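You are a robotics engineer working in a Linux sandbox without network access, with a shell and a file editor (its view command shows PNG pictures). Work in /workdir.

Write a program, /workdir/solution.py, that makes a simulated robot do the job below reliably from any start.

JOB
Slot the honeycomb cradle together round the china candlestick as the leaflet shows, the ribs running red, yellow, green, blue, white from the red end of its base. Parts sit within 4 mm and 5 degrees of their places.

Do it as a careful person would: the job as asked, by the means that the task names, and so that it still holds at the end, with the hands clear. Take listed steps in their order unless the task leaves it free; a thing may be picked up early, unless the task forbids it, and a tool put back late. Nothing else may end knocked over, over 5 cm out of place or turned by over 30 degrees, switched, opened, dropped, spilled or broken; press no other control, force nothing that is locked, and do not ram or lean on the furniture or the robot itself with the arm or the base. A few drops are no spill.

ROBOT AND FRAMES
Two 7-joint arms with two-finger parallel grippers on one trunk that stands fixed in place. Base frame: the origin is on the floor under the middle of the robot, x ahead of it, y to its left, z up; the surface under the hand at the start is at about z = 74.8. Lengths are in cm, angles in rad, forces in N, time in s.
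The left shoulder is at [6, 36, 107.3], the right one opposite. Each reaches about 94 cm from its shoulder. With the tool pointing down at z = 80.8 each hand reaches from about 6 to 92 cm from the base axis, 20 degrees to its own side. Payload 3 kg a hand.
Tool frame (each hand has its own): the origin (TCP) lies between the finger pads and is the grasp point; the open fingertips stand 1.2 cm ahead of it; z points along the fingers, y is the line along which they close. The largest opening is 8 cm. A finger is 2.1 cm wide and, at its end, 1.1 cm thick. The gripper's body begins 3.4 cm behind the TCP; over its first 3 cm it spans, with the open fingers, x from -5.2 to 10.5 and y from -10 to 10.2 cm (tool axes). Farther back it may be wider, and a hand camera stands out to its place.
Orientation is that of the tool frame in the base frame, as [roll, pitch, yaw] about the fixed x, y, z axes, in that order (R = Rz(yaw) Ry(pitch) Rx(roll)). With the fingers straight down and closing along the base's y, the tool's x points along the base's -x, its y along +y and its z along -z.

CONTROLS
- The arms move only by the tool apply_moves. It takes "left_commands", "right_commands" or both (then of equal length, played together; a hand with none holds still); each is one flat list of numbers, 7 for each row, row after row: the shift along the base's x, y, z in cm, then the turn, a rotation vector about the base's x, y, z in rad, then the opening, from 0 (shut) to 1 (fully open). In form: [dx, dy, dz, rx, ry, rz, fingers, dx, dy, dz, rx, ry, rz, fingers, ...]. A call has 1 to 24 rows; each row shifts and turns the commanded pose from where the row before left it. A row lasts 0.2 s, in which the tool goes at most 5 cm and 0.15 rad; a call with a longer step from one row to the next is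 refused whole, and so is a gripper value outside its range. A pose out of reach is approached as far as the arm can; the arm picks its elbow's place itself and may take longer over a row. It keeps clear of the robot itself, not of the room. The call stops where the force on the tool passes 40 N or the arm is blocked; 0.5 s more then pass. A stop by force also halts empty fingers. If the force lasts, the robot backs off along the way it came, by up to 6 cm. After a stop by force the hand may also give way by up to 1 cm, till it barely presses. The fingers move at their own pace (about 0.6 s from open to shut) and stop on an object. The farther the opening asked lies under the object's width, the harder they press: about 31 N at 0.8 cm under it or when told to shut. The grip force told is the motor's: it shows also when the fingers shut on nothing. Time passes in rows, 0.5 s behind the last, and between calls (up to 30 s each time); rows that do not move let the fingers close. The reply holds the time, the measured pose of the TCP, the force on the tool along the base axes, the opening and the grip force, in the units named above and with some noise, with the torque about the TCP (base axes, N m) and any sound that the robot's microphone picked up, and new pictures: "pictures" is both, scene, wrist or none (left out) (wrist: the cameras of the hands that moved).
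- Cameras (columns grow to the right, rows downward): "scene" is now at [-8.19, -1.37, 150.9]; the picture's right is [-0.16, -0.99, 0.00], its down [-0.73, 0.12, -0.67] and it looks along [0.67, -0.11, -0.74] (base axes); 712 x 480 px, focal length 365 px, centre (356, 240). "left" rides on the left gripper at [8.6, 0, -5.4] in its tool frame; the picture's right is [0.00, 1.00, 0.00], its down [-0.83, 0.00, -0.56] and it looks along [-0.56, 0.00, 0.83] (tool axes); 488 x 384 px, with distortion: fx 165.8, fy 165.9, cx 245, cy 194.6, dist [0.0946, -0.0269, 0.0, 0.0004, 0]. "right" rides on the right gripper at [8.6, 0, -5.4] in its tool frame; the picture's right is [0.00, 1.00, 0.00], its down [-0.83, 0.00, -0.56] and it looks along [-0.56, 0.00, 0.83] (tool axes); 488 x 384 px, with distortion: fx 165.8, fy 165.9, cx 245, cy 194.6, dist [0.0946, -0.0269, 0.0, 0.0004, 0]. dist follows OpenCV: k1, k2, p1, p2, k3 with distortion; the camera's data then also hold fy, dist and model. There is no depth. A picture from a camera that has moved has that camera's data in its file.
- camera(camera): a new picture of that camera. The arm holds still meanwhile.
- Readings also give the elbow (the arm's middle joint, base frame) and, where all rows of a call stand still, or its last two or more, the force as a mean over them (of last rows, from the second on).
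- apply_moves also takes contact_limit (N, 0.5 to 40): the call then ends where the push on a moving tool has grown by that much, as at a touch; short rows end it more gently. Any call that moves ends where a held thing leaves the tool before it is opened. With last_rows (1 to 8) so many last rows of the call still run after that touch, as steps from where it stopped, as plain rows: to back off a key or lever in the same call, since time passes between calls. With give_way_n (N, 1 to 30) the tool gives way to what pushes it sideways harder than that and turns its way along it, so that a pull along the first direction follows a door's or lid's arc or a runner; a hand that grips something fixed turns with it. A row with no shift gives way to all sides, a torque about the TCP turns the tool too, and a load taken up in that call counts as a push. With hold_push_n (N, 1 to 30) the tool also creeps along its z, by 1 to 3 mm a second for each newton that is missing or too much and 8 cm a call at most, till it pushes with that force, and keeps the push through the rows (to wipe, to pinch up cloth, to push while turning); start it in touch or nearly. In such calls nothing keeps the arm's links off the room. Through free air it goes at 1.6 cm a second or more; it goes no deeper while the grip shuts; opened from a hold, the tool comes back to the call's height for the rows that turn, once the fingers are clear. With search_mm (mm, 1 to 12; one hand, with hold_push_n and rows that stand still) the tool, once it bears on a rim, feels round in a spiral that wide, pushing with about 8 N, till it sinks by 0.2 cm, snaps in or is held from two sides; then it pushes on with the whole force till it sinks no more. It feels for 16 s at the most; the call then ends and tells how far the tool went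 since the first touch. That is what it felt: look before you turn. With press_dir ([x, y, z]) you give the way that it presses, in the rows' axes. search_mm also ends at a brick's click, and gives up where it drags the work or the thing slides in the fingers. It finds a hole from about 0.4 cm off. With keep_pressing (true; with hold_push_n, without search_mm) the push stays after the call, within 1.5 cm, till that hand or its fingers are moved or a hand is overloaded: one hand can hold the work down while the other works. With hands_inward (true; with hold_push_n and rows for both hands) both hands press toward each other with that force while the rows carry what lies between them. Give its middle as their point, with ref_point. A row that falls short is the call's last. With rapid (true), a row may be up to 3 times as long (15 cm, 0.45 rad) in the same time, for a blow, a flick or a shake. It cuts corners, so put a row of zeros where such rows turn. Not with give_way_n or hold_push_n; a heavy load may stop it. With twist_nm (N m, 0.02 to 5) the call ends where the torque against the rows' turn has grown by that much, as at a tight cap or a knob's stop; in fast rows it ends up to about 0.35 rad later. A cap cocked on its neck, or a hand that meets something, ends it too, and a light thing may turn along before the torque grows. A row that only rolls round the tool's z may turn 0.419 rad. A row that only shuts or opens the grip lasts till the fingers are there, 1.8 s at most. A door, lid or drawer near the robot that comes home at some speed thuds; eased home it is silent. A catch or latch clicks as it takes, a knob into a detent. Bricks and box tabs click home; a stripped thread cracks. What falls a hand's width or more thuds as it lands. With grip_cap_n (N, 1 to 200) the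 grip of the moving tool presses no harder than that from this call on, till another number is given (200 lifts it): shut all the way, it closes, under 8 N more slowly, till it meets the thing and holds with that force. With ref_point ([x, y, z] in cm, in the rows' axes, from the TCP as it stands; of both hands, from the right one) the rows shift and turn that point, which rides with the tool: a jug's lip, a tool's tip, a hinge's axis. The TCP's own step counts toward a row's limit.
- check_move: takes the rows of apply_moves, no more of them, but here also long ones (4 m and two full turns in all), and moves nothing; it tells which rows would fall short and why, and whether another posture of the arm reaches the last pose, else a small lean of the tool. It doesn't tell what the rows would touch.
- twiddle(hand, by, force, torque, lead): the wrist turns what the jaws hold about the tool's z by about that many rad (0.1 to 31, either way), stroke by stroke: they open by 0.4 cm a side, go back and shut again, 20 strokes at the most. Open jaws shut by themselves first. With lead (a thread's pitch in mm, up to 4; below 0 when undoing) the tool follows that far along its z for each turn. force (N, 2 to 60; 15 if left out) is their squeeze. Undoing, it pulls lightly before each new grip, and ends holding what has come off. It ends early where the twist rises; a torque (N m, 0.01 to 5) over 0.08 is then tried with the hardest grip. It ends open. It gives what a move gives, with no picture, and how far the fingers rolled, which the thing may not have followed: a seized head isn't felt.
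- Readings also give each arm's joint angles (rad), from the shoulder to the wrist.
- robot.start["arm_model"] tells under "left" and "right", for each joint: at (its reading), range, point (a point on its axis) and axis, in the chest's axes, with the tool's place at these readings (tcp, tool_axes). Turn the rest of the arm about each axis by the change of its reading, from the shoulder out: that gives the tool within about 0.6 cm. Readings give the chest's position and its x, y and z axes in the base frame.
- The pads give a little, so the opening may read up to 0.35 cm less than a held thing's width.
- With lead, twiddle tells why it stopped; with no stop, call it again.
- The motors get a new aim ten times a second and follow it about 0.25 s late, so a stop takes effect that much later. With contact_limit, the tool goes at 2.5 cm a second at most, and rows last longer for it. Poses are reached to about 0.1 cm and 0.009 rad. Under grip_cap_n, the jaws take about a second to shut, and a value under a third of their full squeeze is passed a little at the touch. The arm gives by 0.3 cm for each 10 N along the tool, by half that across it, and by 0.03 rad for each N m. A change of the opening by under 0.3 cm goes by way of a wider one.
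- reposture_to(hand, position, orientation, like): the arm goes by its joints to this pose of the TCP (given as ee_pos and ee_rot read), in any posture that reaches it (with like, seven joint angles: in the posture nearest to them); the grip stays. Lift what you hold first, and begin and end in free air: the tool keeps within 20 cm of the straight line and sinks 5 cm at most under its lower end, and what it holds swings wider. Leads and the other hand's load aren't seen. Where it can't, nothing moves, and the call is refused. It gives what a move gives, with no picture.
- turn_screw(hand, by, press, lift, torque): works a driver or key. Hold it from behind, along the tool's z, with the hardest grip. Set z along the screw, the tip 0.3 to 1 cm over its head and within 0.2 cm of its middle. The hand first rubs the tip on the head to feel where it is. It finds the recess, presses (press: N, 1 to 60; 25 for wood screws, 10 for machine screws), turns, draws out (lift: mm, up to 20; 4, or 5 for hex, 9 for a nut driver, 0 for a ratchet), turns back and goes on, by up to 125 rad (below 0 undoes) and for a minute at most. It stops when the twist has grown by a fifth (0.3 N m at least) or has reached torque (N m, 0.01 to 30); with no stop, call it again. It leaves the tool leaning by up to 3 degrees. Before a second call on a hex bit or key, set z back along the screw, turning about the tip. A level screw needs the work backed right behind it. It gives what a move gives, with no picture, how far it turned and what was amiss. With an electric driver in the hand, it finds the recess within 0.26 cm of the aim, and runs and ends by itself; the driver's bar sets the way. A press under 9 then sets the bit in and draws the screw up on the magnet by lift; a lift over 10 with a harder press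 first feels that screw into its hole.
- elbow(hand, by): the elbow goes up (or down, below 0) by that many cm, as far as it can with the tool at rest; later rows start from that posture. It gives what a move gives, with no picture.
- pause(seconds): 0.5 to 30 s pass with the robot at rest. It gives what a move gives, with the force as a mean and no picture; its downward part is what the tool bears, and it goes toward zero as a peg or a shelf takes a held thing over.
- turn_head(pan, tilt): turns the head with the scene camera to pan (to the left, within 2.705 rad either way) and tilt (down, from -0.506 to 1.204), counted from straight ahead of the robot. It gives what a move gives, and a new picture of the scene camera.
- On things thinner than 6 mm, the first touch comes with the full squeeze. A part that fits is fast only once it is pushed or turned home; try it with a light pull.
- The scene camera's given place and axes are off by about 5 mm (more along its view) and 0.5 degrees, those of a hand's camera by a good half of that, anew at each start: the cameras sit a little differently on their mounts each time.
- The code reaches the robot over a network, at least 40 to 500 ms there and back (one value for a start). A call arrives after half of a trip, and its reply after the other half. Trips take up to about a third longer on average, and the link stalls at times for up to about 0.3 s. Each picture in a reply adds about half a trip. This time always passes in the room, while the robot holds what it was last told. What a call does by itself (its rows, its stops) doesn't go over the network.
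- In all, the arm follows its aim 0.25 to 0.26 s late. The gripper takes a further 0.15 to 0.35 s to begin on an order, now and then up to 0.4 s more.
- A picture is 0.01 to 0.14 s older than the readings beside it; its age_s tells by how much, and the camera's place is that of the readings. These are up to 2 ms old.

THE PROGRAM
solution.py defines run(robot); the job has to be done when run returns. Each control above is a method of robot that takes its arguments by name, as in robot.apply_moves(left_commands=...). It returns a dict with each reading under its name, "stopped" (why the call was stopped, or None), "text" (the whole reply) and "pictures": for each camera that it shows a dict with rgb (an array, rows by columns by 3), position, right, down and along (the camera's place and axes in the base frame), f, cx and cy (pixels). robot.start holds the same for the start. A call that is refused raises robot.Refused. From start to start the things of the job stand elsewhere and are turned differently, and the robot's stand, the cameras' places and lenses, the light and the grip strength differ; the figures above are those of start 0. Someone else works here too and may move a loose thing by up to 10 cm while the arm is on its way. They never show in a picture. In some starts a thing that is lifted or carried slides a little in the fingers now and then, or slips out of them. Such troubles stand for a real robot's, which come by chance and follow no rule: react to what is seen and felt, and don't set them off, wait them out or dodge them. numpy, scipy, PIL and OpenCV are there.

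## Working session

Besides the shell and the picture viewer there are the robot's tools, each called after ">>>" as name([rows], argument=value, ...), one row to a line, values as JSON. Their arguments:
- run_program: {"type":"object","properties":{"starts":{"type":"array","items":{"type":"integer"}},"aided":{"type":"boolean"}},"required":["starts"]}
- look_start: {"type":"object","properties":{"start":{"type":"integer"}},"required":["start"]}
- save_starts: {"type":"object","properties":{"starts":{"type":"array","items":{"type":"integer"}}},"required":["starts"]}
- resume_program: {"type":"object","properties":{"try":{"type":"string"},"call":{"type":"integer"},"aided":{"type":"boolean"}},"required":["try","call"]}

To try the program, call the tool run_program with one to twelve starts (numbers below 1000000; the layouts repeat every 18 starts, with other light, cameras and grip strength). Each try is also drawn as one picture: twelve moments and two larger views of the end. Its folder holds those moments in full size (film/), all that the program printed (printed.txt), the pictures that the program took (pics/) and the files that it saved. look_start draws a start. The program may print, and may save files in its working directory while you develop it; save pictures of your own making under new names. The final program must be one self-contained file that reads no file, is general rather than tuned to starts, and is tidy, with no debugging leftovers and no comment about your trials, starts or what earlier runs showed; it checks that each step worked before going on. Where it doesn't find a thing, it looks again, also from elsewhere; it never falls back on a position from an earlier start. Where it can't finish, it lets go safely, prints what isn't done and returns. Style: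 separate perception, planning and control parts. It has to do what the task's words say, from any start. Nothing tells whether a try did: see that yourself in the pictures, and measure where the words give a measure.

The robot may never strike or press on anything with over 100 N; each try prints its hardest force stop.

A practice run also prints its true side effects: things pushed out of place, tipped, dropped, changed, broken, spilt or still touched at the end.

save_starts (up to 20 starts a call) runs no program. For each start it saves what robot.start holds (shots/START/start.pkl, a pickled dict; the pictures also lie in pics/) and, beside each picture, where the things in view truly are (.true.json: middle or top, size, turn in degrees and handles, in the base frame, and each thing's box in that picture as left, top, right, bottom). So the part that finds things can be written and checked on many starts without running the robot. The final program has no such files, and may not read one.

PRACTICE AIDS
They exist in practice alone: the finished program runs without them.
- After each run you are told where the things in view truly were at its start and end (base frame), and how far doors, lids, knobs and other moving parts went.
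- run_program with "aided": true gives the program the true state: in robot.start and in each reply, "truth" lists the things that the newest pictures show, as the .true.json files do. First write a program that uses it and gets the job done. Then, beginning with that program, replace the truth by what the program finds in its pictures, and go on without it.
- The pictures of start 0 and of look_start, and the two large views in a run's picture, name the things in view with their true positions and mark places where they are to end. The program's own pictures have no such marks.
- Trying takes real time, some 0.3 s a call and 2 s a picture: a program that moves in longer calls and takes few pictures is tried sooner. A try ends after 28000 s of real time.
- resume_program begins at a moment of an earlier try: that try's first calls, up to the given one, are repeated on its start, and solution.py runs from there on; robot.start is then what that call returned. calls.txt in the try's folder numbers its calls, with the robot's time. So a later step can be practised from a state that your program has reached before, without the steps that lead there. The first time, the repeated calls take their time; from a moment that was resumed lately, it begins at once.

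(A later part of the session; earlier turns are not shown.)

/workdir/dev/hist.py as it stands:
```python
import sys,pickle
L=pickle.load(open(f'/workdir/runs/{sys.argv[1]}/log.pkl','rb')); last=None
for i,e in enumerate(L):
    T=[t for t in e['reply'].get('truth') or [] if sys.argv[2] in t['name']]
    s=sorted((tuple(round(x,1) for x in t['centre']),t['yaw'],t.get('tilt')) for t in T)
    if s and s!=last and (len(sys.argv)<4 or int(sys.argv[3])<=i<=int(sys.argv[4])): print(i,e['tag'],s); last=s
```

```bash
cd /workdir; grep -v "^  #" runs/013_start48/dev.txt | cut -c1-170 | sed -n 1,19p;  awk '/===== fit \[.top rail/,0' runs/013_start48/dev.txt | cut -c1-215 | sed 's/q \[[^]]*\]//' | head -150
```

```text
lowerness [-71. -48. -39. -30. -27.  26.  37.  48.  57.  98.]
932 1045 foot [ 94.26 -10.37  73.81] normal [ 0.86  0.04 -0.51] span 37.33527093579427 ends [93.51  6.51 73.81] [ 95.15 -30.79  73.81]
   survey base true off [-2.16 -0.04  0.19] yaw -90.0 -89.9 tilt 0 !!!
   survey side wall true off [-0.08 -0.04  0.25] yaw -90.0 90.2 tilt 0 
   survey side wall true off [-0.09 -0.07  0.3 ] yaw -90.0 89.9 tilt 0 !!!
   survey red lower rib true off [-0.01 -0.03  0.18] yaw 0.0 0.2 tilt 0 
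   survey yellow lower rib true off [ 0.   -0.    0.24] yaw 0.0 0.0 tilt 0 
   survey green lower rib true off [ 0.   -0.03  0.21] yaw 0.0 0.1 tilt 0 
   survey blue lower rib true off [-0.02 -0.03  0.22] yaw 0.0 0.1 tilt 0 
   survey white lower rib true off [-0.01  0.01  0.11] yaw 0.0 -0.0 tilt 0 
   survey candlestick no pose
   survey red upper rib true off [-0.07 -0.06  0.25] yaw 0.0 -0.1 tilt 0 
   survey yellow upper rib true off [-0.01  0.01  0.29] yaw 0.0 0.2 tilt 0 
   survey green upper rib true off [-0.05 -0.08  0.22] yaw 0.0 0.1 tilt 0 
   survey blue upper rib true off [-0.06 -0.02  0.24] yaw 0.0 -0.1 tilt 0 
   survey white upper rib true off [-0.06 -0.07  0.24] yaw 0.0 0.1 tilt 0 
   survey top rail true off [-0.1  -0.01  0.35] yaw -90.0 90.1 tilt 0 !!!
   survey top rail true off [-0.07 -3.52  0.32] yaw -90.0 90.1 tilt 0 !!!
   mounts [array([ 7.93, -0.13, -4.52]), array([ 8.7 , -0.16, -5.44])]
===== fit ['top rail']
  #553 970.3 r park n15 [36.98, -53.29, 116.84] F [-0.92, -0.46, 0.16] [-0.01, 0.03, 0.01] w 7.97 0.1  
   plan left at [2.6  0.   3.35] z [-0.  0. -1.] yaw -90 -90 lean [-0.    0.01] [-0.08  0.02] cost 5.3 stretch 66.4 66.3 bend 0.87 1.01
  #556 976.0 l look_closely n19 [80.66, 15.44, 82.75] F [0.8, -0.2, 0.6] [-0.01, 0.01, -0.01] w 7.97 0.1  
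  #559 979.2 l look_closely n7 [74.47, 14.72, 82.81] F [-0.2, -0.5, 0.0] [0.0, 0.0, 0.05] w 7.97 0.1  
   remeasure 0.15 0
   prepared top rail true off [-0.12 -3.54  0.32] yaw -90.0 90.0 tilt 0 !!!
  #562 982.2 l pick_up n8 [79.52, 22.67, 80.78] F [-0.3, -0.2, -0.4] [0.0, 0.02, -0.02] w 1.77 0.1  
  #563 983.8 l pick_up n4 [79.41, 22.6, 80.8] F [-0.01, -0.03, -0.05] [0.01, 0.03, 0.03] w 1.77 0.1  
  #564 985.3 l pick_up n4 [79.42, 22.57, 80.67] F [0.31, -0.02, -0.04] [-0.01, 0.04, 0.0] w 1.77 0.1  
   still 0.1
  #567 989.0 l pick_up n8 [79.42, 22.7, 78.01] F [-0.2, 1.1, 1.1] [0.02, 0.01, -0.02] w 1.77 0.1  stopped in row 8 (left hand): the force on the tool changed by as much as was a
  #568 990.7 l pick_up n3 [79.41, 22.7, 78.01] F [-0.05, 0.17, 0.16] [0.02, 0.0, -0.01] w 0.92 27.4  
  #569 992.7 l pick_up n6 [79.45, 22.59, 80.23] F [0.5, -1.1, -0.8] [0.01, 0.01, -0.01] w 0.92 27.3  
  #571 997.9 l deliver n18 [67.6, -6.85, 91.34] F [0.1, -0.3, 0.6] [0.01, 0.0, -0.01] w 0.92 26.7  
   held top rail true off [-0.   -3.65  0.2 ] yaw -90.0 90.0 tilt 0 !!!
  #573 1000.8 l lower n12 [67.65, -6.87, 88.67] F [1.2, 1.1, -0.5] [0.03, 0.02, -0.02] w 0.92 26.9  stopped in row 8 (left hand): the force on the tool changed by as much as was
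  #574 1002.2 l lower n6 [67.66, -6.88, 88.67] F [0.3, 0.0, 0.9] [0.02, 0.01, 0.03] w 0.92 26.6  stopped in row 3 (left hand): the force on the tool changed by as much as was as
  #575 1003.7 l lower n6 [67.67, -6.93, 88.66] F [-0.9, -0.2, 1.5] [0.04, -0.04, -0.01] w 0.92 26.2  stopped in row 4 (left hand): the force on the tool changed by as much as wa
  #576 1005.4 l lower n6 [67.68, -6.87, 88.68] F [0.6, -0.2, 1.3] [0.02, 0.0, -0.01] w 0.92 26.5  stopped in row 5 (left hand): the force on the tool changed by as much as was a
  #577 1007.0 l lower n4 [67.58, -6.85, 89.29] F [-0.1, -0.1, 0.4] [-0.02, 0.0, 0.01] w 0.92 27.5  
  #578 1008.2 l lower n2 [67.68, -6.62, 89.27] F [-0.4, -0.3, -0.7] [0.0, -0.01, -0.01] w 0.92 26.8  
  #579 1009.8 l lower n7 [67.72, -6.66, 88.66] F [0.0, 0.4, 0.3] [0.03, 0.01, 0.03] w 0.92 26.7  stopped in row 4 (left hand): the force on the tool changed by as much as was as
  #580 1011.1 l lower n6 [67.72, -6.67, 88.66] F [0.5, -0.5, 1.0] [0.05, -0.02, 0.01] w 0.92 27.2  stopped in row 3 (left hand): the force on the tool changed by as much as was 
  #581 1012.8 l lower n6 [67.7, -6.7, 88.65] F [-0.3, -0.5, 0.9] [0.03, -0.03, 0.01] w 0.92 26.9  stopped in row 4 (left hand): the force on the tool changed by as much as was a
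  #582 1014.6 l lower n6 [67.7, -6.74, 88.65] F [0.5, -0.1, 1.1] [-0.01, -0.01, 0.0] w 0.92 27.1  stopped in row 5 (left hand): the force on the tool changed by as much as was a
  #583 1016.1 l lower n4 [67.67, -6.65, 89.29] F [-0.6, -0.1, 0.4] [0.0, 0.0, -0.02] w 0.92 27.2  
  #584 1017.4 l lower n3 [67.66, -7.11, 89.28] F [0.3, -0.9, 0.1] [-0.02, 0.02, -0.02] w 0.92 27.0  
  #585 1019.1 l lower n7 [67.67, -7.11, 88.65] F [-0.6, -0.5, 0.7] [0.01, -0.03, 0.01] w 0.92 26.8  stopped in row 4 (left hand): the force on the tool changed by as much as was
  #586 1020.4 l lower n6 [67.69, -7.09, 88.65] F [-0.2, -0.7, 1.9] [0.02, -0.03, -0.03] w 0.92 27.2  stopped in row 3 (left hand): the force on the tool changed by as much as wa
  #587 1021.9 l lower n6 [67.65, -7.19, 88.65] F [0.1, -0.2, 2.1] [0.04, 0.0, -0.04] w 0.92 27.3  stopped in row 4 (left hand): the force on the tool changed by as much as was a
  #588 1023.7 l lower n6 [67.66, -7.16, 88.66] F [-0.9, -0.2, 1.0] [0.04, 0.01, -0.02] w 0.92 27.6  stopped in row 5 (left hand): the force on the tool changed by as much as was
  #589 1025.2 l lower n4 [67.6, -7.09, 89.23] F [0.3, 0.3, 0.0] [-0.01, -0.01, 0.0] w 0.92 27.2  
  #590 1026.5 l lower n2 [67.42, -6.82, 89.32] F [1.3, -0.6, 1.4] [-0.04, -0.02, 0.05] w 0.92 27.1  
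  #591 1028.1 l lower n7 [67.51, -7.0, 88.66] F [1.1, -0.3, 0.5] [-0.07, -0.01, 0.03] w 0.92 27.2  stopped in row 4 (left hand): the force on the tool changed by as much as was 
  #592 1029.5 l lower n6 [67.51, -6.91, 88.66] F [0.4, -0.7, 1.8] [0.03, -0.02, -0.02] w 0.92 27.3  stopped in row 3 (left hand): the force on the tool changed by as much as was
  #593 1031.0 l lower n6 [67.47, -6.96, 88.66] F [1.3, 0.6, 1.6] [0.0, -0.02, 0.01] w 0.92 27.0  stopped in row 4 (left hand): the force on the tool changed by as much as was as
  #594 1032.8 l lower n6 [67.48, -7.02, 88.65] F [0.8, 0.5, 2.2] [-0.03, -0.01, -0.02] w 0.92 27.2  stopped in row 5 (left hand): the force on the tool changed by as much as was
  #595 1034.4 l lower n4 [67.39, -6.93, 89.28] F [1.1, -0.7, 0.2] [0.01, 0.02, -0.01] w 0.92 26.9  
  #596 1035.8 l lower n3 [67.84, -6.87, 89.39] F [-1.5, -0.9, 1.6] [-0.04, 0.01, -0.06] w 0.92 27.0  
  #597 1037.1 l lower n8 [67.84, -6.9, 89.34] F [-1.3, -0.7, 0.0] [-0.05, 0.02, -0.01] w 0.92 26.7  stopped in row 3 (left hand): the force on the tool changed by as much as was
  #598 1038.4 l lower n7 [67.83, -6.95, 89.24] F [0.2, -0.9, -0.3] [0.01, 0.01, -0.02] w 0.92 27.2  stopped in row 3 (left hand): the force on the tool changed by as much as was
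  #599 1039.8 l lower n7 [67.86, -6.81, 88.64] F [-0.9, 0.6, 0.5] [0.05, 0.0, 0.03] w 0.92 27.2  stopped in row 3 (left hand): the force on the tool changed by as much as was as
  #600 1041.4 l lower n6 [67.9, -6.86, 88.64] F [-1.0, 0.1, 1.0] [-0.03, 0.07, -0.02] w 0.92 26.5  stopped in row 4 (left hand): the force on the tool changed by as much as was 
  #601 1042.9 l lower n4 [67.94, -6.8, 89.24] F [0.3, -0.3, 0.7] [-0.01, -0.01, -0.02] w 0.92 26.7  
  #602 1044.2 l lower n3 [67.59, -6.36, 89.23] F [1.0, -0.2, 0.7] [-0.03, 0.04, 0.05] w 0.92 27.0  
  #603 1045.7 l lower n7 [67.61, -6.34, 88.65] F [0.2, -0.9, 0.4] [0.05, 0.01, 0.02] w 0.92 27.3  stopped in row 3 (left hand): the force on the tool changed by as much as was a
  #604 1047.0 l lower n6 [67.63, -6.39, 88.65] F [0.1, 0.7, 0.4] [0.02, -0.01, 0.03] w 0.92 26.9  stopped in row 3 (left hand): the force on the tool changed by as much as was a
  #605 1048.5 l lower n6 [67.64, -6.36, 88.64] F [0.4, -0.2, 1.6] [0.05, -0.02, 0.04] w 0.92 27.1  stopped in row 4 (left hand): the force on the tool changed by as much as was 
  #606 1050.2 l lower n6 [67.7, -6.43, 88.62] F [0.3, 0.4, 2.9] [0.07, -0.01, 0.03] w 0.92 26.9  stopped in row 5 (left hand): the force on the tool changed by as much as was as
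  #607 1051.7 l lower n4 [67.65, -6.31, 89.28] F [-0.4, 0.0, -0.6] [0.0, -0.03, -0.01] w 0.92 26.8  
  #608 1053.5 l lower n5 [67.67, -7.43, 89.32] F [-0.1, 0.0, 0.1] [0.0, 0.0, 0.01] w 0.92 26.5  
  #609 1054.9 l lower n7 [67.71, -7.43, 88.64] F [0.5, -0.4, 1.3] [0.06, 0.03, 0.01] w 0.92 27.0  stopped in row 4 (left hand): the force on the tool changed by as much as was a
  #610 1056.3 l lower n6 [67.71, -7.48, 88.63] F [1.2, -0.4, 1.0] [0.03, -0.03, -0.01] w 0.92 26.7  stopped in row 3 (left hand): the force on the tool changed by as much as was
  #611 1058.0 l lower n6 [67.66, -7.51, 88.54] F [-0.5, -0.3, -0.1] [0.0, 0.0, 0.05] w 0.92 27.0  stopped in row 4 (left hand): the force on the tool changed by as much as was a
  #612 1059.8 l lower n5 [67.69, -7.45, 87.43] F [-1.3, -0.3, 4.1] [-0.09, 0.02, -0.02] w 0.92 27.4  
  #613 1061.9 l let_go n3 [67.7, -7.44, 87.44] F [0.0, 0.11, 0.22] [-0.01, 0.01, 0.03] w 1.82 0.0  
  #614 1063.7 l let_go n5 [67.64, -7.31, 91.82] F [-0.8, 0.5, -0.7] [-0.03, 0.0, -0.04] w 1.82 0.0  
  #616 1068.2 l look_closely n12 [67.04, -12.14, 92.52] F [0.19, -0.21, 0.16] [0.04, 0.05, -0.01] w 8.02 0.0  
  #619 1071.3 l look_closely n6 [57.82, -12.09, 92.29] F [-0.38, 0.11, 0.03] [0.02, 0.04, -0.04] w 8.02 0.1  
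   seat top rail [-0.63  0.11 -0.05] [-0.15  0.32 -0.03] 0.17
===== correct ['top rail']
===== reseat ['top rail']
  #622 1076.8 l reseat n12 [67.79, -6.37, 92.48] F [0.1, -0.24, -0.03] [0.03, 0.01, -0.03] w 2.01 0.2  
  #623 1078.4 l reseat n4 [67.67, -6.24, 92.46] F [0.28, -0.15, 0.06] [0.0, -0.02, 0.01] w 2.01 0.0  
  #624 1079.9 l reseat n4 [67.77, -6.2, 92.36] F [0.0, 0.17, 0.04] [0.0, -0.03, -0.03] w 2.01 0.0  
  #625 1083.1 l reseat n10 [67.82, -6.28, 87.68] F [0.4, -0.2, 1.1] [0.0, -0.03, 0.02] w 2.01 0.1  stopped in row 10 (left hand): the force on the tool changed by as much as was
  #626 1084.8 l reseat n3 [67.82, -6.28, 87.7] F [-0.38, 0.02, 0.18] [-0.01, -0.02, 0.0] w 0.91 27.2  
  #627 1086.2 l reseat n3 [67.69, -6.19, 88.16] F [0.6, 0.0, -0.5] [-0.04, 0.03, -0.05] w 0.91 27.1  
  #628 1087.7 l reseat n4 [67.74, -6.87, 88.29] F [-0.1, 1.7, 0.8] [0.06, 0.04, 0.01] w 0.91 26.8  
   held top rail true off [-0.04 -4.83  0.05] yaw -90.0 89.9 tilt 1 !!!
  #630 1090.1 l lower n5 [67.59, -6.9, 87.7] F [0.4, 0.5, 0.2] [0.05, -0.02, 0.0] w 0.93 26.7  stopped in row 5 (left hand): the force on the tool changed by as much as was aske
  #631 1091.6 l lower n3 [67.67, -6.9, 87.72] F [-0.5, 0.2, 0.8] [0.05, 0.02, -0.02] w 0.93 26.6  stopped in row 3 (left hand): the force on the tool changed by as much as was a
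  #632 1092.9 l lower n3 [67.65, -6.91, 87.68] F [-0.7, 1.2, 10.1] [0.22, 0.03, -0.03] w 0.93 27.5  
  #633 1094.3 l lower n3 [67.69, -6.95, 87.62] F [-2.0, 1.1, 17.9] [0.19, 0.04, 0.0] w 0.93 27.4  
  #634 1096.8 l let_go n3 [67.69, -6.94, 87.66] F [-0.08, -0.16, 0.09] [-0.04, 0.02, 0.02] w 1.81 0.1  
  #635 1098.6 l let_go n5 [67.64, -6.78, 91.23] F [-1.1, 0.3, -1.0] [0.01, 0.0, -0.01] w 1.81 0.0  
  #637 1103.0 l look_closely n12 [67.01, -12.19, 92.38] F [-0.24, -0.39, -0.2] [0.0, 0.01, 0.02] w 7.99 0.2  
  #640 1106.0 l look_closely n6 [57.85, -12.08, 92.39] F [-0.79, 0.08, -0.25] [0.03, 0.0, -0.01] w 7.99 0.0  
   seat top rail [-0.22  0.1  -0.03] [-0.1   0.19 -0.01] 0.18
   RESULT top rail true off [ 0.05 -4.84  0.2 ] yaw -90.0 -89.9 tilt 0 !!!
===== fit ['top rail']
   plan left at [5.5 0.  3.5] z [-0.17  0.   -0.98] yaw -90 -90 lean [-0.    0.04] [-0.08  0.02] cost 7.1 stretch 69.0 67.6 bend 0.94 0.96
  #644 1115.0 l look_closely n14 [81.94, 13.9, 82.9] F [-0.6, -0.4, 0.2] [-0.02, -0.01, 0.02] w 7.99 0.0  
  #647 1119.4 l look_closely n13 [72.92, 13.88, 85.22] F [0.11, 0.63, -0.04] [-0.02, 0.01, 0.02] w 7.99 0.1  
   remeasure 0.2 0
   prepared top rail true off [-0.1  -0.04  0.45] yaw -90.0 90.0 tilt 0 !!!
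  #650 1123.7 l pick_up n11 [82.52, 22.14, 80.58] F [-0.3, 0.6, 0.7] [0.02, 0.02, -0.01] w 1.84 0.1  
  #651 1125.0 l pick_up n3 [82.5, 22.06, 80.86] F [0.07, -0.29, 0.3] [0.01, -0.04, 0.02] w 1.84 0.0  
  #652 1126.4 l pick_up n3 [82.52, 21.95, 80.73] F [0.02, -0.01, -0.17] [-0.03, 0.02, 0.02] w 1.84 0.2  
   still 0.19
  #655 1130.2 l pick_up n8 [82.57, 22.1, 77.85] F [0.0, 1.2, 0.3] [0.0, -0.03, 0.0] w 1.84 0.0  
  #656 1132.0 l pick_up n3 [82.53, 22.07, 77.85] F [-0.73, 0.0, 0.2] [0.01, 0.07, -0.01] w 0.9 27.2  
  #657 1134.0 l pick_up n6 [82.53, 22.02, 80.36] F [0.3, 0.2, 0.0] [0.0, 0.04, 0.02] w 0.9 26.9  
  #659 1139.0 l deliver n17 [73.12, -4.05, 91.47] F [0.1, -0.2, -0.3] [0.01, -0.01, 0.0] w 0.9 27.0  
  #660 1140.6 l deliver n4 [73.33, -3.94, 91.38] F [-0.2, 0.27, -0.14] [0.01, 0.0, 0.0] w 0.9 27.0  
  #661 1141.9 l deliver n3 [73.18, -3.91, 91.36] F [-0.01, -0.12, 0.02] [0.02, -0.04, -0.03] w 0.9 27.6  
   held top rail true off [ 0.02 -0.09  0.53] yaw -90.0 89.9 tilt 0 !!!
  #663 1145.5 l lower n12 [73.29, -3.96, 87.58] F [-1.0, 0.4, 3.6] [-0.07, 0.03, -0.01] w 0.9 27.2  
  #664 1147.6 l let_go n3 [73.29, -3.97, 87.59] F [-0.04, 0.0, 0.57] [0.03, 0.01, 0.01] w 1.82 0.1  
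  #665 1149.3 l let_go n5 [73.35, -3.92, 91.99] F [0.6, -1.0, 0.8] [-0.01, -0.03, -0.02] w 1.82 0.0  
  #667 1154.7 l look_closely n16 [71.94, -9.37, 92.39] F [0.11, -0.12, -0.01] [0.02, 0.01, 0.01] w 7.97 0.0  
  #670 1157.7 l look_closely n6 [62.7, -9.44, 92.42] F [-0.41, -0.14, -0.1] [0.02, -0.01, -0.03] w 7.97 0.0  
   seat top rail [ 0.03  0.1  -0.14] [-0.2   0.24  0.05] 0.23
   RESULT top rail true off [ 0.05 -0.15  0.19] yaw -90.0 -89.9 tilt 0 
The cradle stands round the candlestick.
  #673 1164.8 l park n24 [36.82, 40.0, 117.05] F [0.3, -1.1, -0.1] [0.05, 0.06, 0.01] w 7.97 0.2  
  #674 1166.0 l park n2 [36.84, 40.02, 117.05] F [0.04, -0.21, 0.12] [0.0, -0.02, 0.01] w 7.97 0.0  
```

View /workdir/runs/013_start48/film.png

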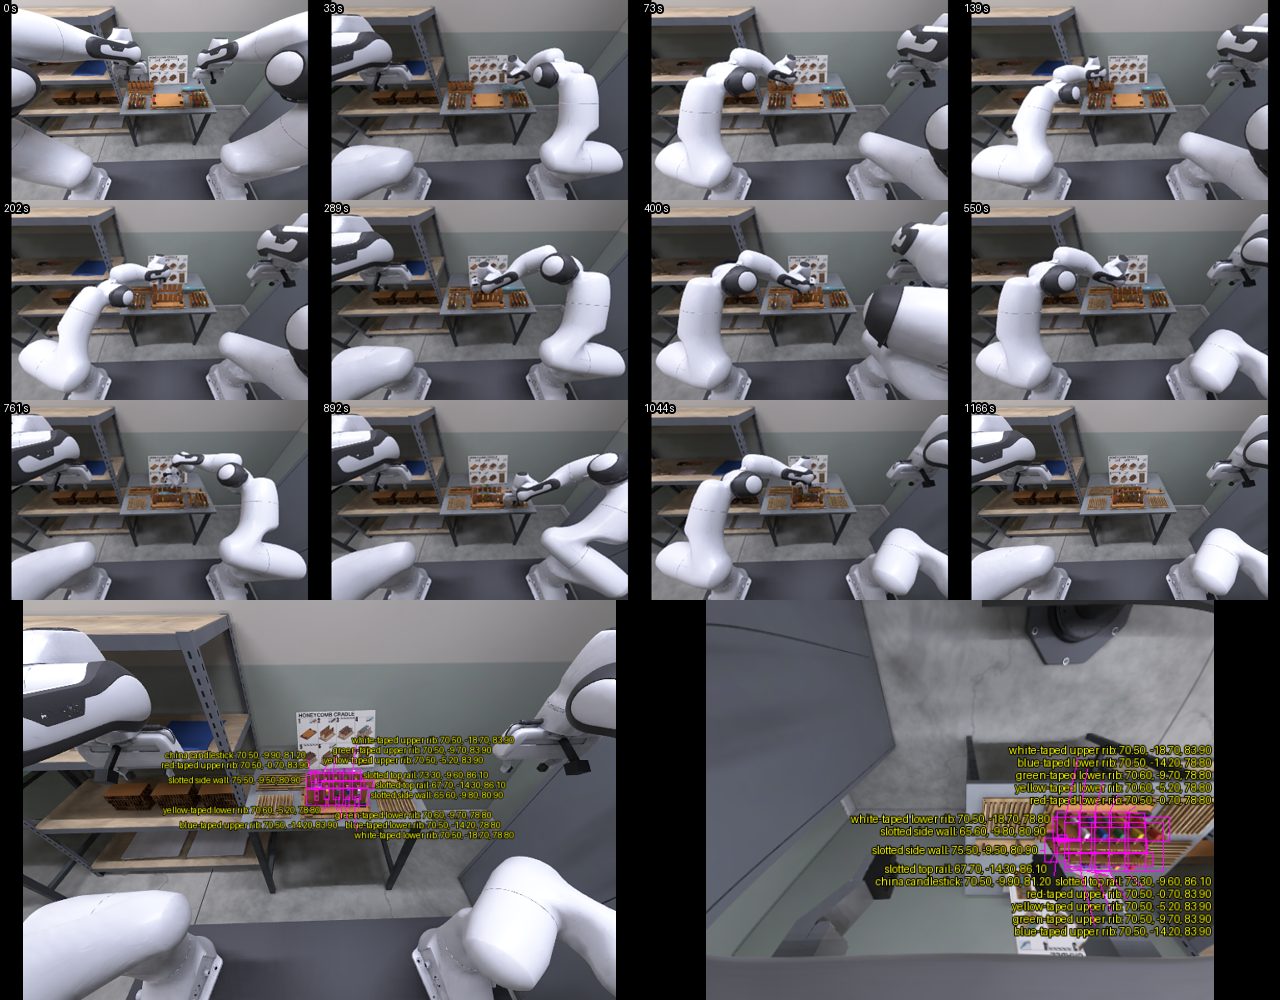

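```bash
cd /workdir; awk '/===== fit \[.blue upper/,/===== fit \[.white upper/' runs/013_start38/dev.txt | cut -c1-260 | sed 's/q \[[^]]*\]//' | head -24; awk '/===== fit \[.top rail/,0' runs/013_start38/dev.txt | cut -c1-260 | sed 's/q \[[^]]*\]//' | grep -v "look_closely\|search n" | head -60; python3 dev/hist.py 013_start38 "top rail" | tail -24 | cut -c1-130
```

```text
===== fit ['blue upper rib']
   plan right at [-7.25  0.    4.4 ] z [ 0.17  0.   -0.98] yaw 179 180 lean [-0.13 -9.95] [0.3  0.03] cost 8.0 stretch 37.2 43.0 bend 0.03 0.34
  #483 889.9 r look_closely n24 [59.29, -22.11, 87.72] F [-0.9, 0.0, 0.5] [-0.01, -0.01, -0.07] w 7.98 0.1  
  #484 892.2 r look_closely n8 [58.88, -22.34, 87.57] F [0.38, 0.08, -0.02] [0.01, 0.0, 0.0] w 7.98 0.0  
  #487 895.0 r look_closely n5 [58.28, -29.86, 85.7] F [-0.1, -0.37, -0.07] [0.01, -0.03, 0.02] w 7.98 0.0  
   remeasure 0.2 0
   prepared blue upper rib true off [ 0.03 -0.01  0.15] yaw 0.0 -0.1 tilt 0 
   check right hand would fall short: row 5 (row 5: joint 3, 7 at its end (1 is at the shoulder); short by 1.9 cm and 0.017 rad; another posture of the arm reaches the l
  #491 901.2 r park n19 [37.22, -53.64, 116.95] F [-0.48, -0.3, 0.41] [-0.02, -0.02, -0.02] w 7.98 0.0  
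   FAILED pick_up
   plan right at [-7.25  0.    4.95] z [ 0.  0. -1.] yaw 0 0 lean [-0.01 -9.95] [0.3  0.03] cost 7.5 stretch 40.1 46.1 bend 0.33 0.59
  #494 909.9 r look_closely n14 [65.9, -29.94, 84.65] F [0.46, 0.65, -0.7] [-0.01, -0.02, 0.02] w 7.98 0.1  
  #497 912.6 r look_closely n5 [66.05, -38.55, 84.57] F [-0.05, -0.8, -0.05] [0.03, -0.01, 0.02] w 7.98 0.0  
   remeasure 0.21 0
   prepared blue upper rib true off [-0.04 -0.02  0.17] yaw 0.0 -0.0 tilt 0 
  #500 916.8 r pick_up n9 [54.25, -32.23, 83.31] F [-0.2, -0.5, -0.1] [-0.01, -0.02, 0.03] w 3.71 0.0  
   still 0.15
  #503 921.2 r pick_up n10 [54.34, -32.25, 79.48] F [-0.4, -0.6, -0.4] [0.03, 0.02, 0.02] w 3.71 0.1  
  #504 922.9 r pick_up n3 [54.34, -32.2, 79.5] F [0.08, 0.93, 0.16] [0.03, -0.01, 0.01] w 0.94 37.1  
  #505 925.0 r pick_up n6 [54.32, -32.51, 81.95] F [0.0, 0.5, -0.4] [-0.03, 0.0, -0.02] w 0.94 37.2  
  #507 929.7 r deliver n15 [56.02, -13.94, 92.21] F [-0.3, -0.6, -0.7] [0.02, -0.03, 0.04] w 0.94 37.7  
  #508 931.3 r deliver n4 [56.23, -13.99, 92.09] F [0.24, 0.27, -0.15] [0.03, 0.0, 0.01] w 0.94 37.2  
  #509 932.9 r deliver n4 [56.14, -13.97, 92.19] F [0.06, 0.04, 0.06] [-0.02, 0.0, 0.01] w 0.94 37.3  
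   held blue upper rib true off [-0.08  0.04  0.3 ] yaw 0.0 -0.4 tilt 0 !!!
===== fit ['top rail']
  #550 1005.1 r park n14 [36.85, -53.48, 117.03] F [-0.53, -0.57, 0.33] [0.01, 0.0, 0.01] w 8.0 0.1  
   plan left at [2.6  0.   3.35] z [-0.  0. -1.] yaw -90 -90 lean [ 0.   -0.08] [0.3  0.03] cost 5.1 stretch 62.2 60.7 bend 0.75 0.87
   remeasure 0.17 0
   prepared top rail true off [0.06 0.11 0.18] yaw -90.0 90.0 tilt 0 
  #559 1017.8 l pick_up n7 [74.26, 18.94, 80.88] F [0.0, -0.3, -0.5] [0.04, -0.03, -0.01] w 1.85 0.1  
  #560 1019.4 l pick_up n4 [74.38, 18.98, 80.89] F [-0.14, 0.05, 0.01] [-0.02, 0.02, -0.04] w 1.85 0.1  
  #561 1021.0 l pick_up n4 [74.38, 18.99, 80.9] F [-0.21, 0.1, 0.1] [-0.04, -0.02, 0.0] w 1.85 0.1  
   still 0.19
  #564 1024.8 l pick_up n8 [74.31, 18.96, 77.96] F [-0.1, 0.0, -0.2] [-0.01, -0.01, -0.01] w 1.85 0.0  
  #565 1026.4 l pick_up n3 [74.3, 18.94, 77.96] F [-0.08, 0.08, -0.08] [0.0, -0.01, 0.01] w 0.91 36.3  
  #566 1028.4 l pick_up n6 [74.31, 19.02, 80.5] F [0.2, 0.2, -1.1] [0.02, 0.0, 0.01] w 0.91 37.3  
  #568 1031.6 l deliver n17 [73.47, 17.43, 93.43] F [-0.5, -1.8, 1.6] [0.13, -0.04, 0.02] w 0.01 25.3  stopped in row 7 (left hand): the held thing left the tool; the commanded pose is now the measured one
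  #569 1033.3 l let_go n3 [73.57, 17.73, 93.33] F [0.07, 0.02, 0.05] [0.03, 0.0, 0.01] w 0.98 0.0  
  #570 1035.1 l let_go n5 [73.54, 17.75, 98.13] F [0.3, -0.2, -0.9] [0.03, 0.02, -0.01] w 0.98 0.0  
===== search ['top rail']
   remeasure 0.18 0
   remeasure 0.14 0
   remeasure 0.06 0
   remeasure 0.12 0
   remeasure 0.06 0
   remeasure 0.09 0
   remeasure 0.16 0
   remeasure 0.05 0
   remeasure 0.13 0
   remeasure 0.11 0
   remeasure 0.1 0
   remeasure 0.09 0
   remeasure 0.12 0
   remeasure 0.05 0
   remeasure 0.1 0
   remeasure 0.11 0
   FAILED deliver
   plan left at [2.6  0.   3.35] z [-0.  0. -1.] yaw -90 -90 lean [0. 0.] [0.3  0.03] cost 5.0 stretch 62.2 60.7 bend 0.75 0.87
   remeasure 0.14 0
   prepared top rail true off [-0.06  0.28  0.05] yaw -90.0 89.7 tilt 0 
  #594 1074.6 l pick_up n7 [74.19, 18.85, 80.95] F [0.0, -0.2, -0.1] [0.0, -0.04, -0.03] w 1.85 0.0  
  #595 1075.9 l pick_up n3 [74.45, 18.83, 80.99] F [0.05, 0.16, 0.14] [-0.01, -0.02, 0.03] w 1.85 0.1  
  #596 1077.3 l pick_up n3 [74.34, 18.84, 81.01] F [0.07, 0.37, 0.01] [0.01, -0.01, 0.02] w 1.85 0.0  
   still 0.21
  #599 1081.4 l pick_up n8 [74.4, 18.85, 78.13] F [-0.1, 0.8, -0.5] [0.02, -0.03, 0.06] w 1.85 0.1  
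  #600 1083.2 l pick_up n3 [74.4, 18.82, 78.15] F [0.08, -0.05, 0.0] [-0.03, -0.01, 0.02] w 0.9 37.4  
  #601 1085.2 l pick_up n6 [74.33, 18.85, 80.59] F [-0.9, 0.3, -0.2] [0.01, 0.03, 0.01] w 0.9 36.8  
  #603 1090.4 l deliver n17 [60.6, -6.82, 91.53] F [0.4, 0.8, 0.3] [-0.01, 0.03, -0.02] w 0.9 37.0  
  #604 1091.8 l deliver n3 [60.61, -6.81, 91.53] F [0.01, 0.5, -0.12] [0.0, 0.01, 0.0] w 0.9 37.4  
   held top rail true off [-0.01  0.31  0.02] yaw -90.0 90.2 tilt 1 !!!
  #606 1095.4 l lower n12 [60.59, -7.04, 87.62] F [-0.4, 0.1, 5.1] [-0.09, -0.03, 0.02] w 0.9 37.3  
  #607 1097.4 l let_go n3 [60.59, -7.04, 87.63] F [0.14, -0.08, 0.22] [-0.01, -0.03, -0.02] w 1.79 0.1  
  #608 1099.2 l let_go n5 [60.62, -6.97, 92.14] F [0.3, -0.2, 0.6] [-0.01, -0.01, -0.03] w 1.79 0.0  
   seat top rail [-0.02 -0.07 -0.14] [-0.11 -0.93 -0.16] 0.24
   RESULT top rail true off [ 0.02  0.07 -0.07] yaw -90.0 -90.0 tilt 0 
===== fit ['top rail']
   plan left at [2.6 0.  2.8] z [-0.  0. -1.] yaw -90 -90 lean [0.   0.03] [0.3  0.03] cost 3.9 stretch 65.3 65.2 bend 0.83 0.98
   remeasure 0.14 0
   prepared top rail true off [0.1  0.18 0.07] yaw -90.0 89.8 tilt 0 
  #623 1124.6 l pick_up n7 [77.46, 18.92, 80.44] F [0.0, 0.5, -0.2] [0.01, 0.05, 0.02] w 1.86 0.2  
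  #624 1126.0 l pick_up n3 [77.46, 18.87, 80.43] F [0.05, -0.19, 0.2] [-0.06, 0.03, 0.01] w 1.86 0.0  
  #625 1127.5 l pick_up n4 [77.37, 18.98, 80.45] F [0.06, 0.0, 0.15] [-0.03, -0.02, -0.01] w 1.86 0.1  
   still 0.16
  #628 1131.6 l pick_up n8 [77.38, 18.88, 77.42] F [-0.3, 0.3, 0.1] [-0.01, -0.01, -0.01] w 1.86 0.0  
0  [((74.4, 16.5, 76.6), -90.0, 0), ((77.5, 16.5, 76.6), -90.0, 0)]
565 pick_up [((74.3, 16.5, 76.6), -90.0, 1), ((77.5, 16.5, 76.6), -90.0, 0)]
566 pick_up [((74.3, 16.6, 79.1), -90.0, 1), ((77.5, 16.5, 76.6), -90.0, 0)]
568 deliver [((74.3, 16.5, 76.6), -90.0, 0), ((77.5, 16.5, 76.6), -90.0, 0)]
600 pick_up [((74.4, 16.5, 76.6), -90.0, 0), ((77.5, 16.5, 76.6), -90.0, 0)]
601 pick_up [((74.3, 16.5, 79.1), -90.0, 0), ((77.5, 16.5, 76.6), -90.0, 0)]
602 deliver [((74.3, 16.5, 79.0), -90.0, 0), ((77.5, 16.5, 76.6), -90.0, 0)]
603 deliver [((60.6, -9.2, 90.0), -90.0, 0), ((77.5, 16.5, 76.6), -90.0, 0)]
604 deliver [((60.6, -9.1, 90.0), -90.0, 1), ((77.5, 16.5, 76.6), -90.0, 0)]
606 lower [((60.6, -9.4, 86.1), -90.0, 0), ((77.5, 16.5, 76.6), -90.0, 0)]
629 pick_up [((60.6, -9.4, 86.1), -90.0, 0), ((77.4, 16.5, 76.6), -90.0, 0)]
630 pick_up [((60.6, -9.4, 86.1), -90.0, 0), ((77.4, 16.6, 79.2), -90.0, 0)]
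631 deliver [((60.6, -9.4, 86.1), -90.0, 0), ((77.4, 16.6, 79.2), -90.0, 1)]
632 deliver [((60.6, -9.4, 86.1), -90.0, 0), ((66.1, -9.2, 90.0), -90.0, 1)]
633 deliver [((60.6, -9.4, 86.1), -90.0, 0), ((66.2, -9.2, 90.1), -90.0, 1)]
635 held [((60.6, -9.4, 86.1), -90.0, 0), ((66.2, -9.2, 90.1), -90.0, 0)]
636 lower [((60.6, -9.4, 86.1), -90.0, 0), ((66.1, -9.3, 86.1), -90.0, 0)]
```

```bash
cd /workdir; grep -h "survey base\|mounts" runs/01[0-3]*/dev.txt | paste - - | cut -c1-170; grep -h "survey" runs/01[0-3]*/dev.txt | grep "no pose\|!!!" | cut -c1-100
```

```text
   survey base true off [-0.02 -0.05 -0.02] yaw -90.0 -90.0 tilt 0 	   mounts [array([ 8.58, -0.04, -5.91]), array([ 8.61,  0.13, -5.18])]
   survey base true off [-0.02 -0.05 -0.07] yaw -90.0 -89.9 tilt 0 	   mounts [array([ 8.77,  0.03, -5.87]), array([ 8.48,  0.21, -5.9 ])]
   survey base true off [-0.01 -0.05 -0.08] yaw -90.0 -90.0 tilt 0 	   mounts [array([ 8.64, -0.07, -5.86]), array([ 8.88,  0.07, -5.68])]
   survey base true off [-0.03 -0.05  0.01] yaw -90.0 -90.0 tilt 0 	   mounts [array([ 8.78, -0.07, -5.48]), array([ 8.31,  0.03, -4.93])]
   survey base true off [-0.02 -0.01  0.02] yaw -90.0 -90.0 tilt 0 	   mounts [array([ 8.79, -0.07, -5.8 ]), array([ 8.71,  0.33, -5.33])]
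   survey base true off [-0.04 -0.06 -0.  ] yaw -90.0 -90.0 tilt 0 	   mounts [array([ 8.88, -0.08, -5.06]), array([ 8.53,  0.04, -5.36])]
   survey base true off [-0.02 -0.02 -0.03] yaw -90.0 -90.0 tilt 0 	   mounts [array([ 9.01,  0.14, -5.97]), array([ 8.48, -0.09, -5.68])]
   survey base true off [-0.02 -0.02  0.01] yaw -90.0 -90.0 tilt 0 	   mounts [array([ 8.49,  0.01, -4.84]), array([ 8.5 ,  0.09, -5.53])]
   survey base true off [-0.03 -0.05 -0.01] yaw -90.0 -90.0 tilt 0 	   mounts [array([ 8.45,  0.23, -5.07]), array([ 8.47,  0.25, -5.28])]
   survey base true off [-0.03 -0.04 -0.08] yaw -90.0 -90.0 tilt 0 	   mounts [array([ 8.69, -0.08, -5.96]), array([ 8.5 , -0.36, -5.46])]
   survey base true off [-0.01 -0.05 -0.09] yaw -90.0 -90.0 tilt 0 	   mounts [array([ 9.05, -0.2 , -5.79]), array([ 8.23,  0.14, -5.37])]
   survey base true off [-0.03 -0.05 -0.02] yaw -90.0 -89.9 tilt 0 	   mounts [array([ 8.76, -0.07, -5.55]), array([ 8.34,  0.04, -4.94])]
   survey base true off [-0.05 -0.06 -0.04] yaw -90.0 -89.9 tilt 0 	   mounts [array([ 8.88, -0.12, -5.08]), array([ 8.53,  0.02, -5.37])]
   survey base true off [-0.   -0.02 -0.06] yaw -90.0 -90.0 tilt 0 	   mounts [array([ 8.99,  0.14, -6.01]), array([ 8.47, -0.09, -5.73])]
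   survey base true off [-0.03 -0.06 -0.01] yaw -90.0 -90.0 tilt 0 	   mounts [array([ 8.48, -0.12, -5.35]), array([ 8.21,  0.28, -4.95])]
   survey base true off [-0.02 -0.04 -0.02] yaw -90.0 -90.0 tilt 0 	   mounts [array([ 8.95,  0.07, -5.84]), array([ 8.72, -0.43, -5.7 ])]
   survey base true off [-0.03 -0.01  0.05] yaw -90.0 -90.0 tilt 0 	   mounts [array([ 8.44,  0.03, -4.81]), array([ 8.51,  0.07, -5.49])]
   survey base true off [-0.02 -0.01 -0.07] yaw -90.0 -90.0 tilt 0 	   mounts [array([ 8.87,  0.18, -5.44]), array([ 8.69,  0.08, -5.65])]
   survey base true off [-0.04 -0.03  0.01] yaw -90.0 -90.0 tilt 0 	   mounts [array([ 8.75,  0.18, -5.12]), array([ 8.37,  0.16, -5.61])]
   survey base true off [-0.03 -0.05  0.01] yaw -90.0 -90.0 tilt 0 	   mounts [array([ 8.76,  0.31, -5.31]), array([ 8.49,  0.18, -5.25])]
   survey base true off [-0.   -0.03 -0.11] yaw -90.0 -90.0 tilt 0 	   mounts [array([ 8.46,  0.21, -5.34]), array([ 9.02,  0.11, -6.16])]
   survey base true off [-0.02 -0.01  0.07] yaw -90.0 -90.0 tilt 0 	   mounts [array([ 8.52,  0.39, -5.  ]), array([ 8.3, -0. , -4.8])]
   survey base true off [-0.03 -0.04 -0.07] yaw -90.0 -89.9 tilt 0 	   mounts [array([ 9.06, -0.19, -5.77]), array([ 8.25,  0.11, -5.33])]
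   survey base true off [-0.04 -0.05 -0.03] yaw -90.0 -90.0 tilt 0 	   mounts [array([ 8.89, -0.09, -5.07]), array([ 8.55,  0.03, -5.35])]
   survey base true off [-0.01 -0.02 -0.  ] yaw -90.0 -90.0 tilt 0 	   mounts [array([ 8.44,  0.04, -4.83]), array([ 8.52,  0.08, -5.55])]
   survey base true off [-0.03 -0.05 -0.07] yaw -90.0 -90.0 tilt 0 	   mounts [array([ 8.78,  0.31, -5.4 ]), array([ 8.53,  0.17, -5.31])]
   survey base true off [-0.04 -0.05  0.  ] yaw -90.0 -89.9 tilt 0 	   mounts [array([ 8.7 , -0.04, -5.53]), array([ 8.57, -0.25, -5.87])]
   survey base true off [-0.03 -0.03 -0.06] yaw -90.0 -90.0 tilt 0 	   mounts [array([ 9.02,  0.11, -5.67]), array([ 8.62,  0.02, -5.24])]
   survey base true off [-0.01 -0.04 -0.01] yaw -90.0 -90.0 tilt 0 	   mounts [array([ 9.03,  0.05, -5.71]), array([ 8.65,  0.06, -5.08])]
   survey base true off [-0.04 -0.05  0.08] yaw -90.0 -90.0 tilt 0 	   mounts [array([ 8.78,  0.49, -5.54]), array([ 8.32,  0.07, -5.24])]
   survey base true off [-0.01 -0.05 -0.03] yaw -90.0 -90.0 tilt 0 	   mounts [array([ 8.53, -0.04, -5.61]), array([ 8.54, -0.08, -4.97])]
   survey base true off [-0.03 -0.04 -0.06] yaw -90.0 -90.0 tilt 0 	   mounts [array([ 8.71, -0.1 , -5.32]), array([ 8.37, -0.07, -5.25])]
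   survey base true off [-0.05 -0.06 -0.03] yaw -90.0 -90.0 tilt 0 	   mounts [array([ 9.07, -0.04, -5.6 ]), array([ 8.69,  0.4 , -5.2 ])]
   survey base true off [-0.01 -0.04 -0.09] yaw -90.0 -90.0 tilt 0 	   mounts [array([ 8.95,  0.09, -6.19]), array([ 8.53,  0.3 , -5.6 ])]
   survey base true off [-0.03 -0.05  0.  ] yaw -90.0 -90.0 tilt 0 	   mounts [array([ 8.41, -0.05, -5.22]), array([ 8.59,  0.19, -5.66])]
   survey base true off [-0.03 -0.04  0.07] yaw -90.0 -90.0 tilt 0 	   mounts [array([ 8.75,  0.33, -5.78]), array([ 8.46, -0.04, -5.79])]
   survey base true off [-0.01 -0.01  0.03] yaw -90.0 -90.0 tilt 0 	   mounts [array([ 8.53,  0.05, -5.14]), array([ 8.5 ,  0.22, -5.31])]
   survey base true off [-2.16 -0.04  0.19] yaw -90.0 -89.9 tilt 0 !!!	   mounts [array([ 7.93, -0.13, -4.52]), array([ 8.7 , -0.16, -5.44])]
   survey white lower rib no pose
   survey white lower rib no pose
   survey yellow lower rib true off [-0.02 -0.06  0.29] yaw 0.0 -0.1 tilt 0 !!!
   survey base true off [-2.16 -0.04  0.19] yaw -90.0 -89.9 tilt 0 !!!
   survey side wall true off [-0.09 -0.07  0.3 ] yaw -90.0 89.9 tilt 0 !!!
   survey candlestick no pose
   survey top rail true off [-0.1  -0.01  0.35] yaw -90.0 90.1 tilt 0 !!!
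   survey top rail true off [-0.07 -3.52  0.32] yaw -90.0 90.1 tilt 0 !!!
```

```bash
cd /workdir; ls; ls dev src; wc -l src/*; ls runs | tail -30
```

```text
dev
pics
runs
shots
solution.py
src
start0
v
dev:
board.py
cal.pkl
cal0_left.npy
cal0_right.npy
cal2.pkl
cases.py
data.py
elbow.py
exp6.py
final.py
hist.py
inject.py
job7.py
job8.py
lib0.py
lib1.py
lib2.py
logshow.py
mk.sh
mkdev.sh
ortho.py
plantest.py
recorder.py
sfm.py
shelf.py
show.py
src_v10
src_v11
t1.py
t2.py
t3.py
t_above.py
t_ba.py
t_cal.py
t_col.py
t_det.py
t_feat.py
t_feat2.py
t_hand.py
t_held.py
t_held2.py
t_lean.py
t_loc.py
t_lu.py
t_ov.py
t_prop.py
t_rim.py
t_seat.py
t_seat2.py
t_survey.py
t_white.py
tl.py
trace.py
util.py

src:
a_head.py
b_kit.py
c_perception.py
d_plan.py
e_control.py
f_job.py
  115 src/a_head.py
  235 src/b_kit.py
  496 src/c_perception.py
  291 src/d_plan.py
   99 src/e_control.py
  375 src/f_job.py
 1611 total
010_start32
010_start36
011_start21
011_start23
011_start25
011_start26
011_start27
011_start28
011_start29
011_start30
011_start31
011_start33
011_start34
011_start35
012_start21
012_start25
012_start29
012_start33
013_start37
013_start38
013_start39
013_start40
013_start41
013_start42
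013_start43
013_start44
013_start45
013_start46
013_start47
013_start48
```

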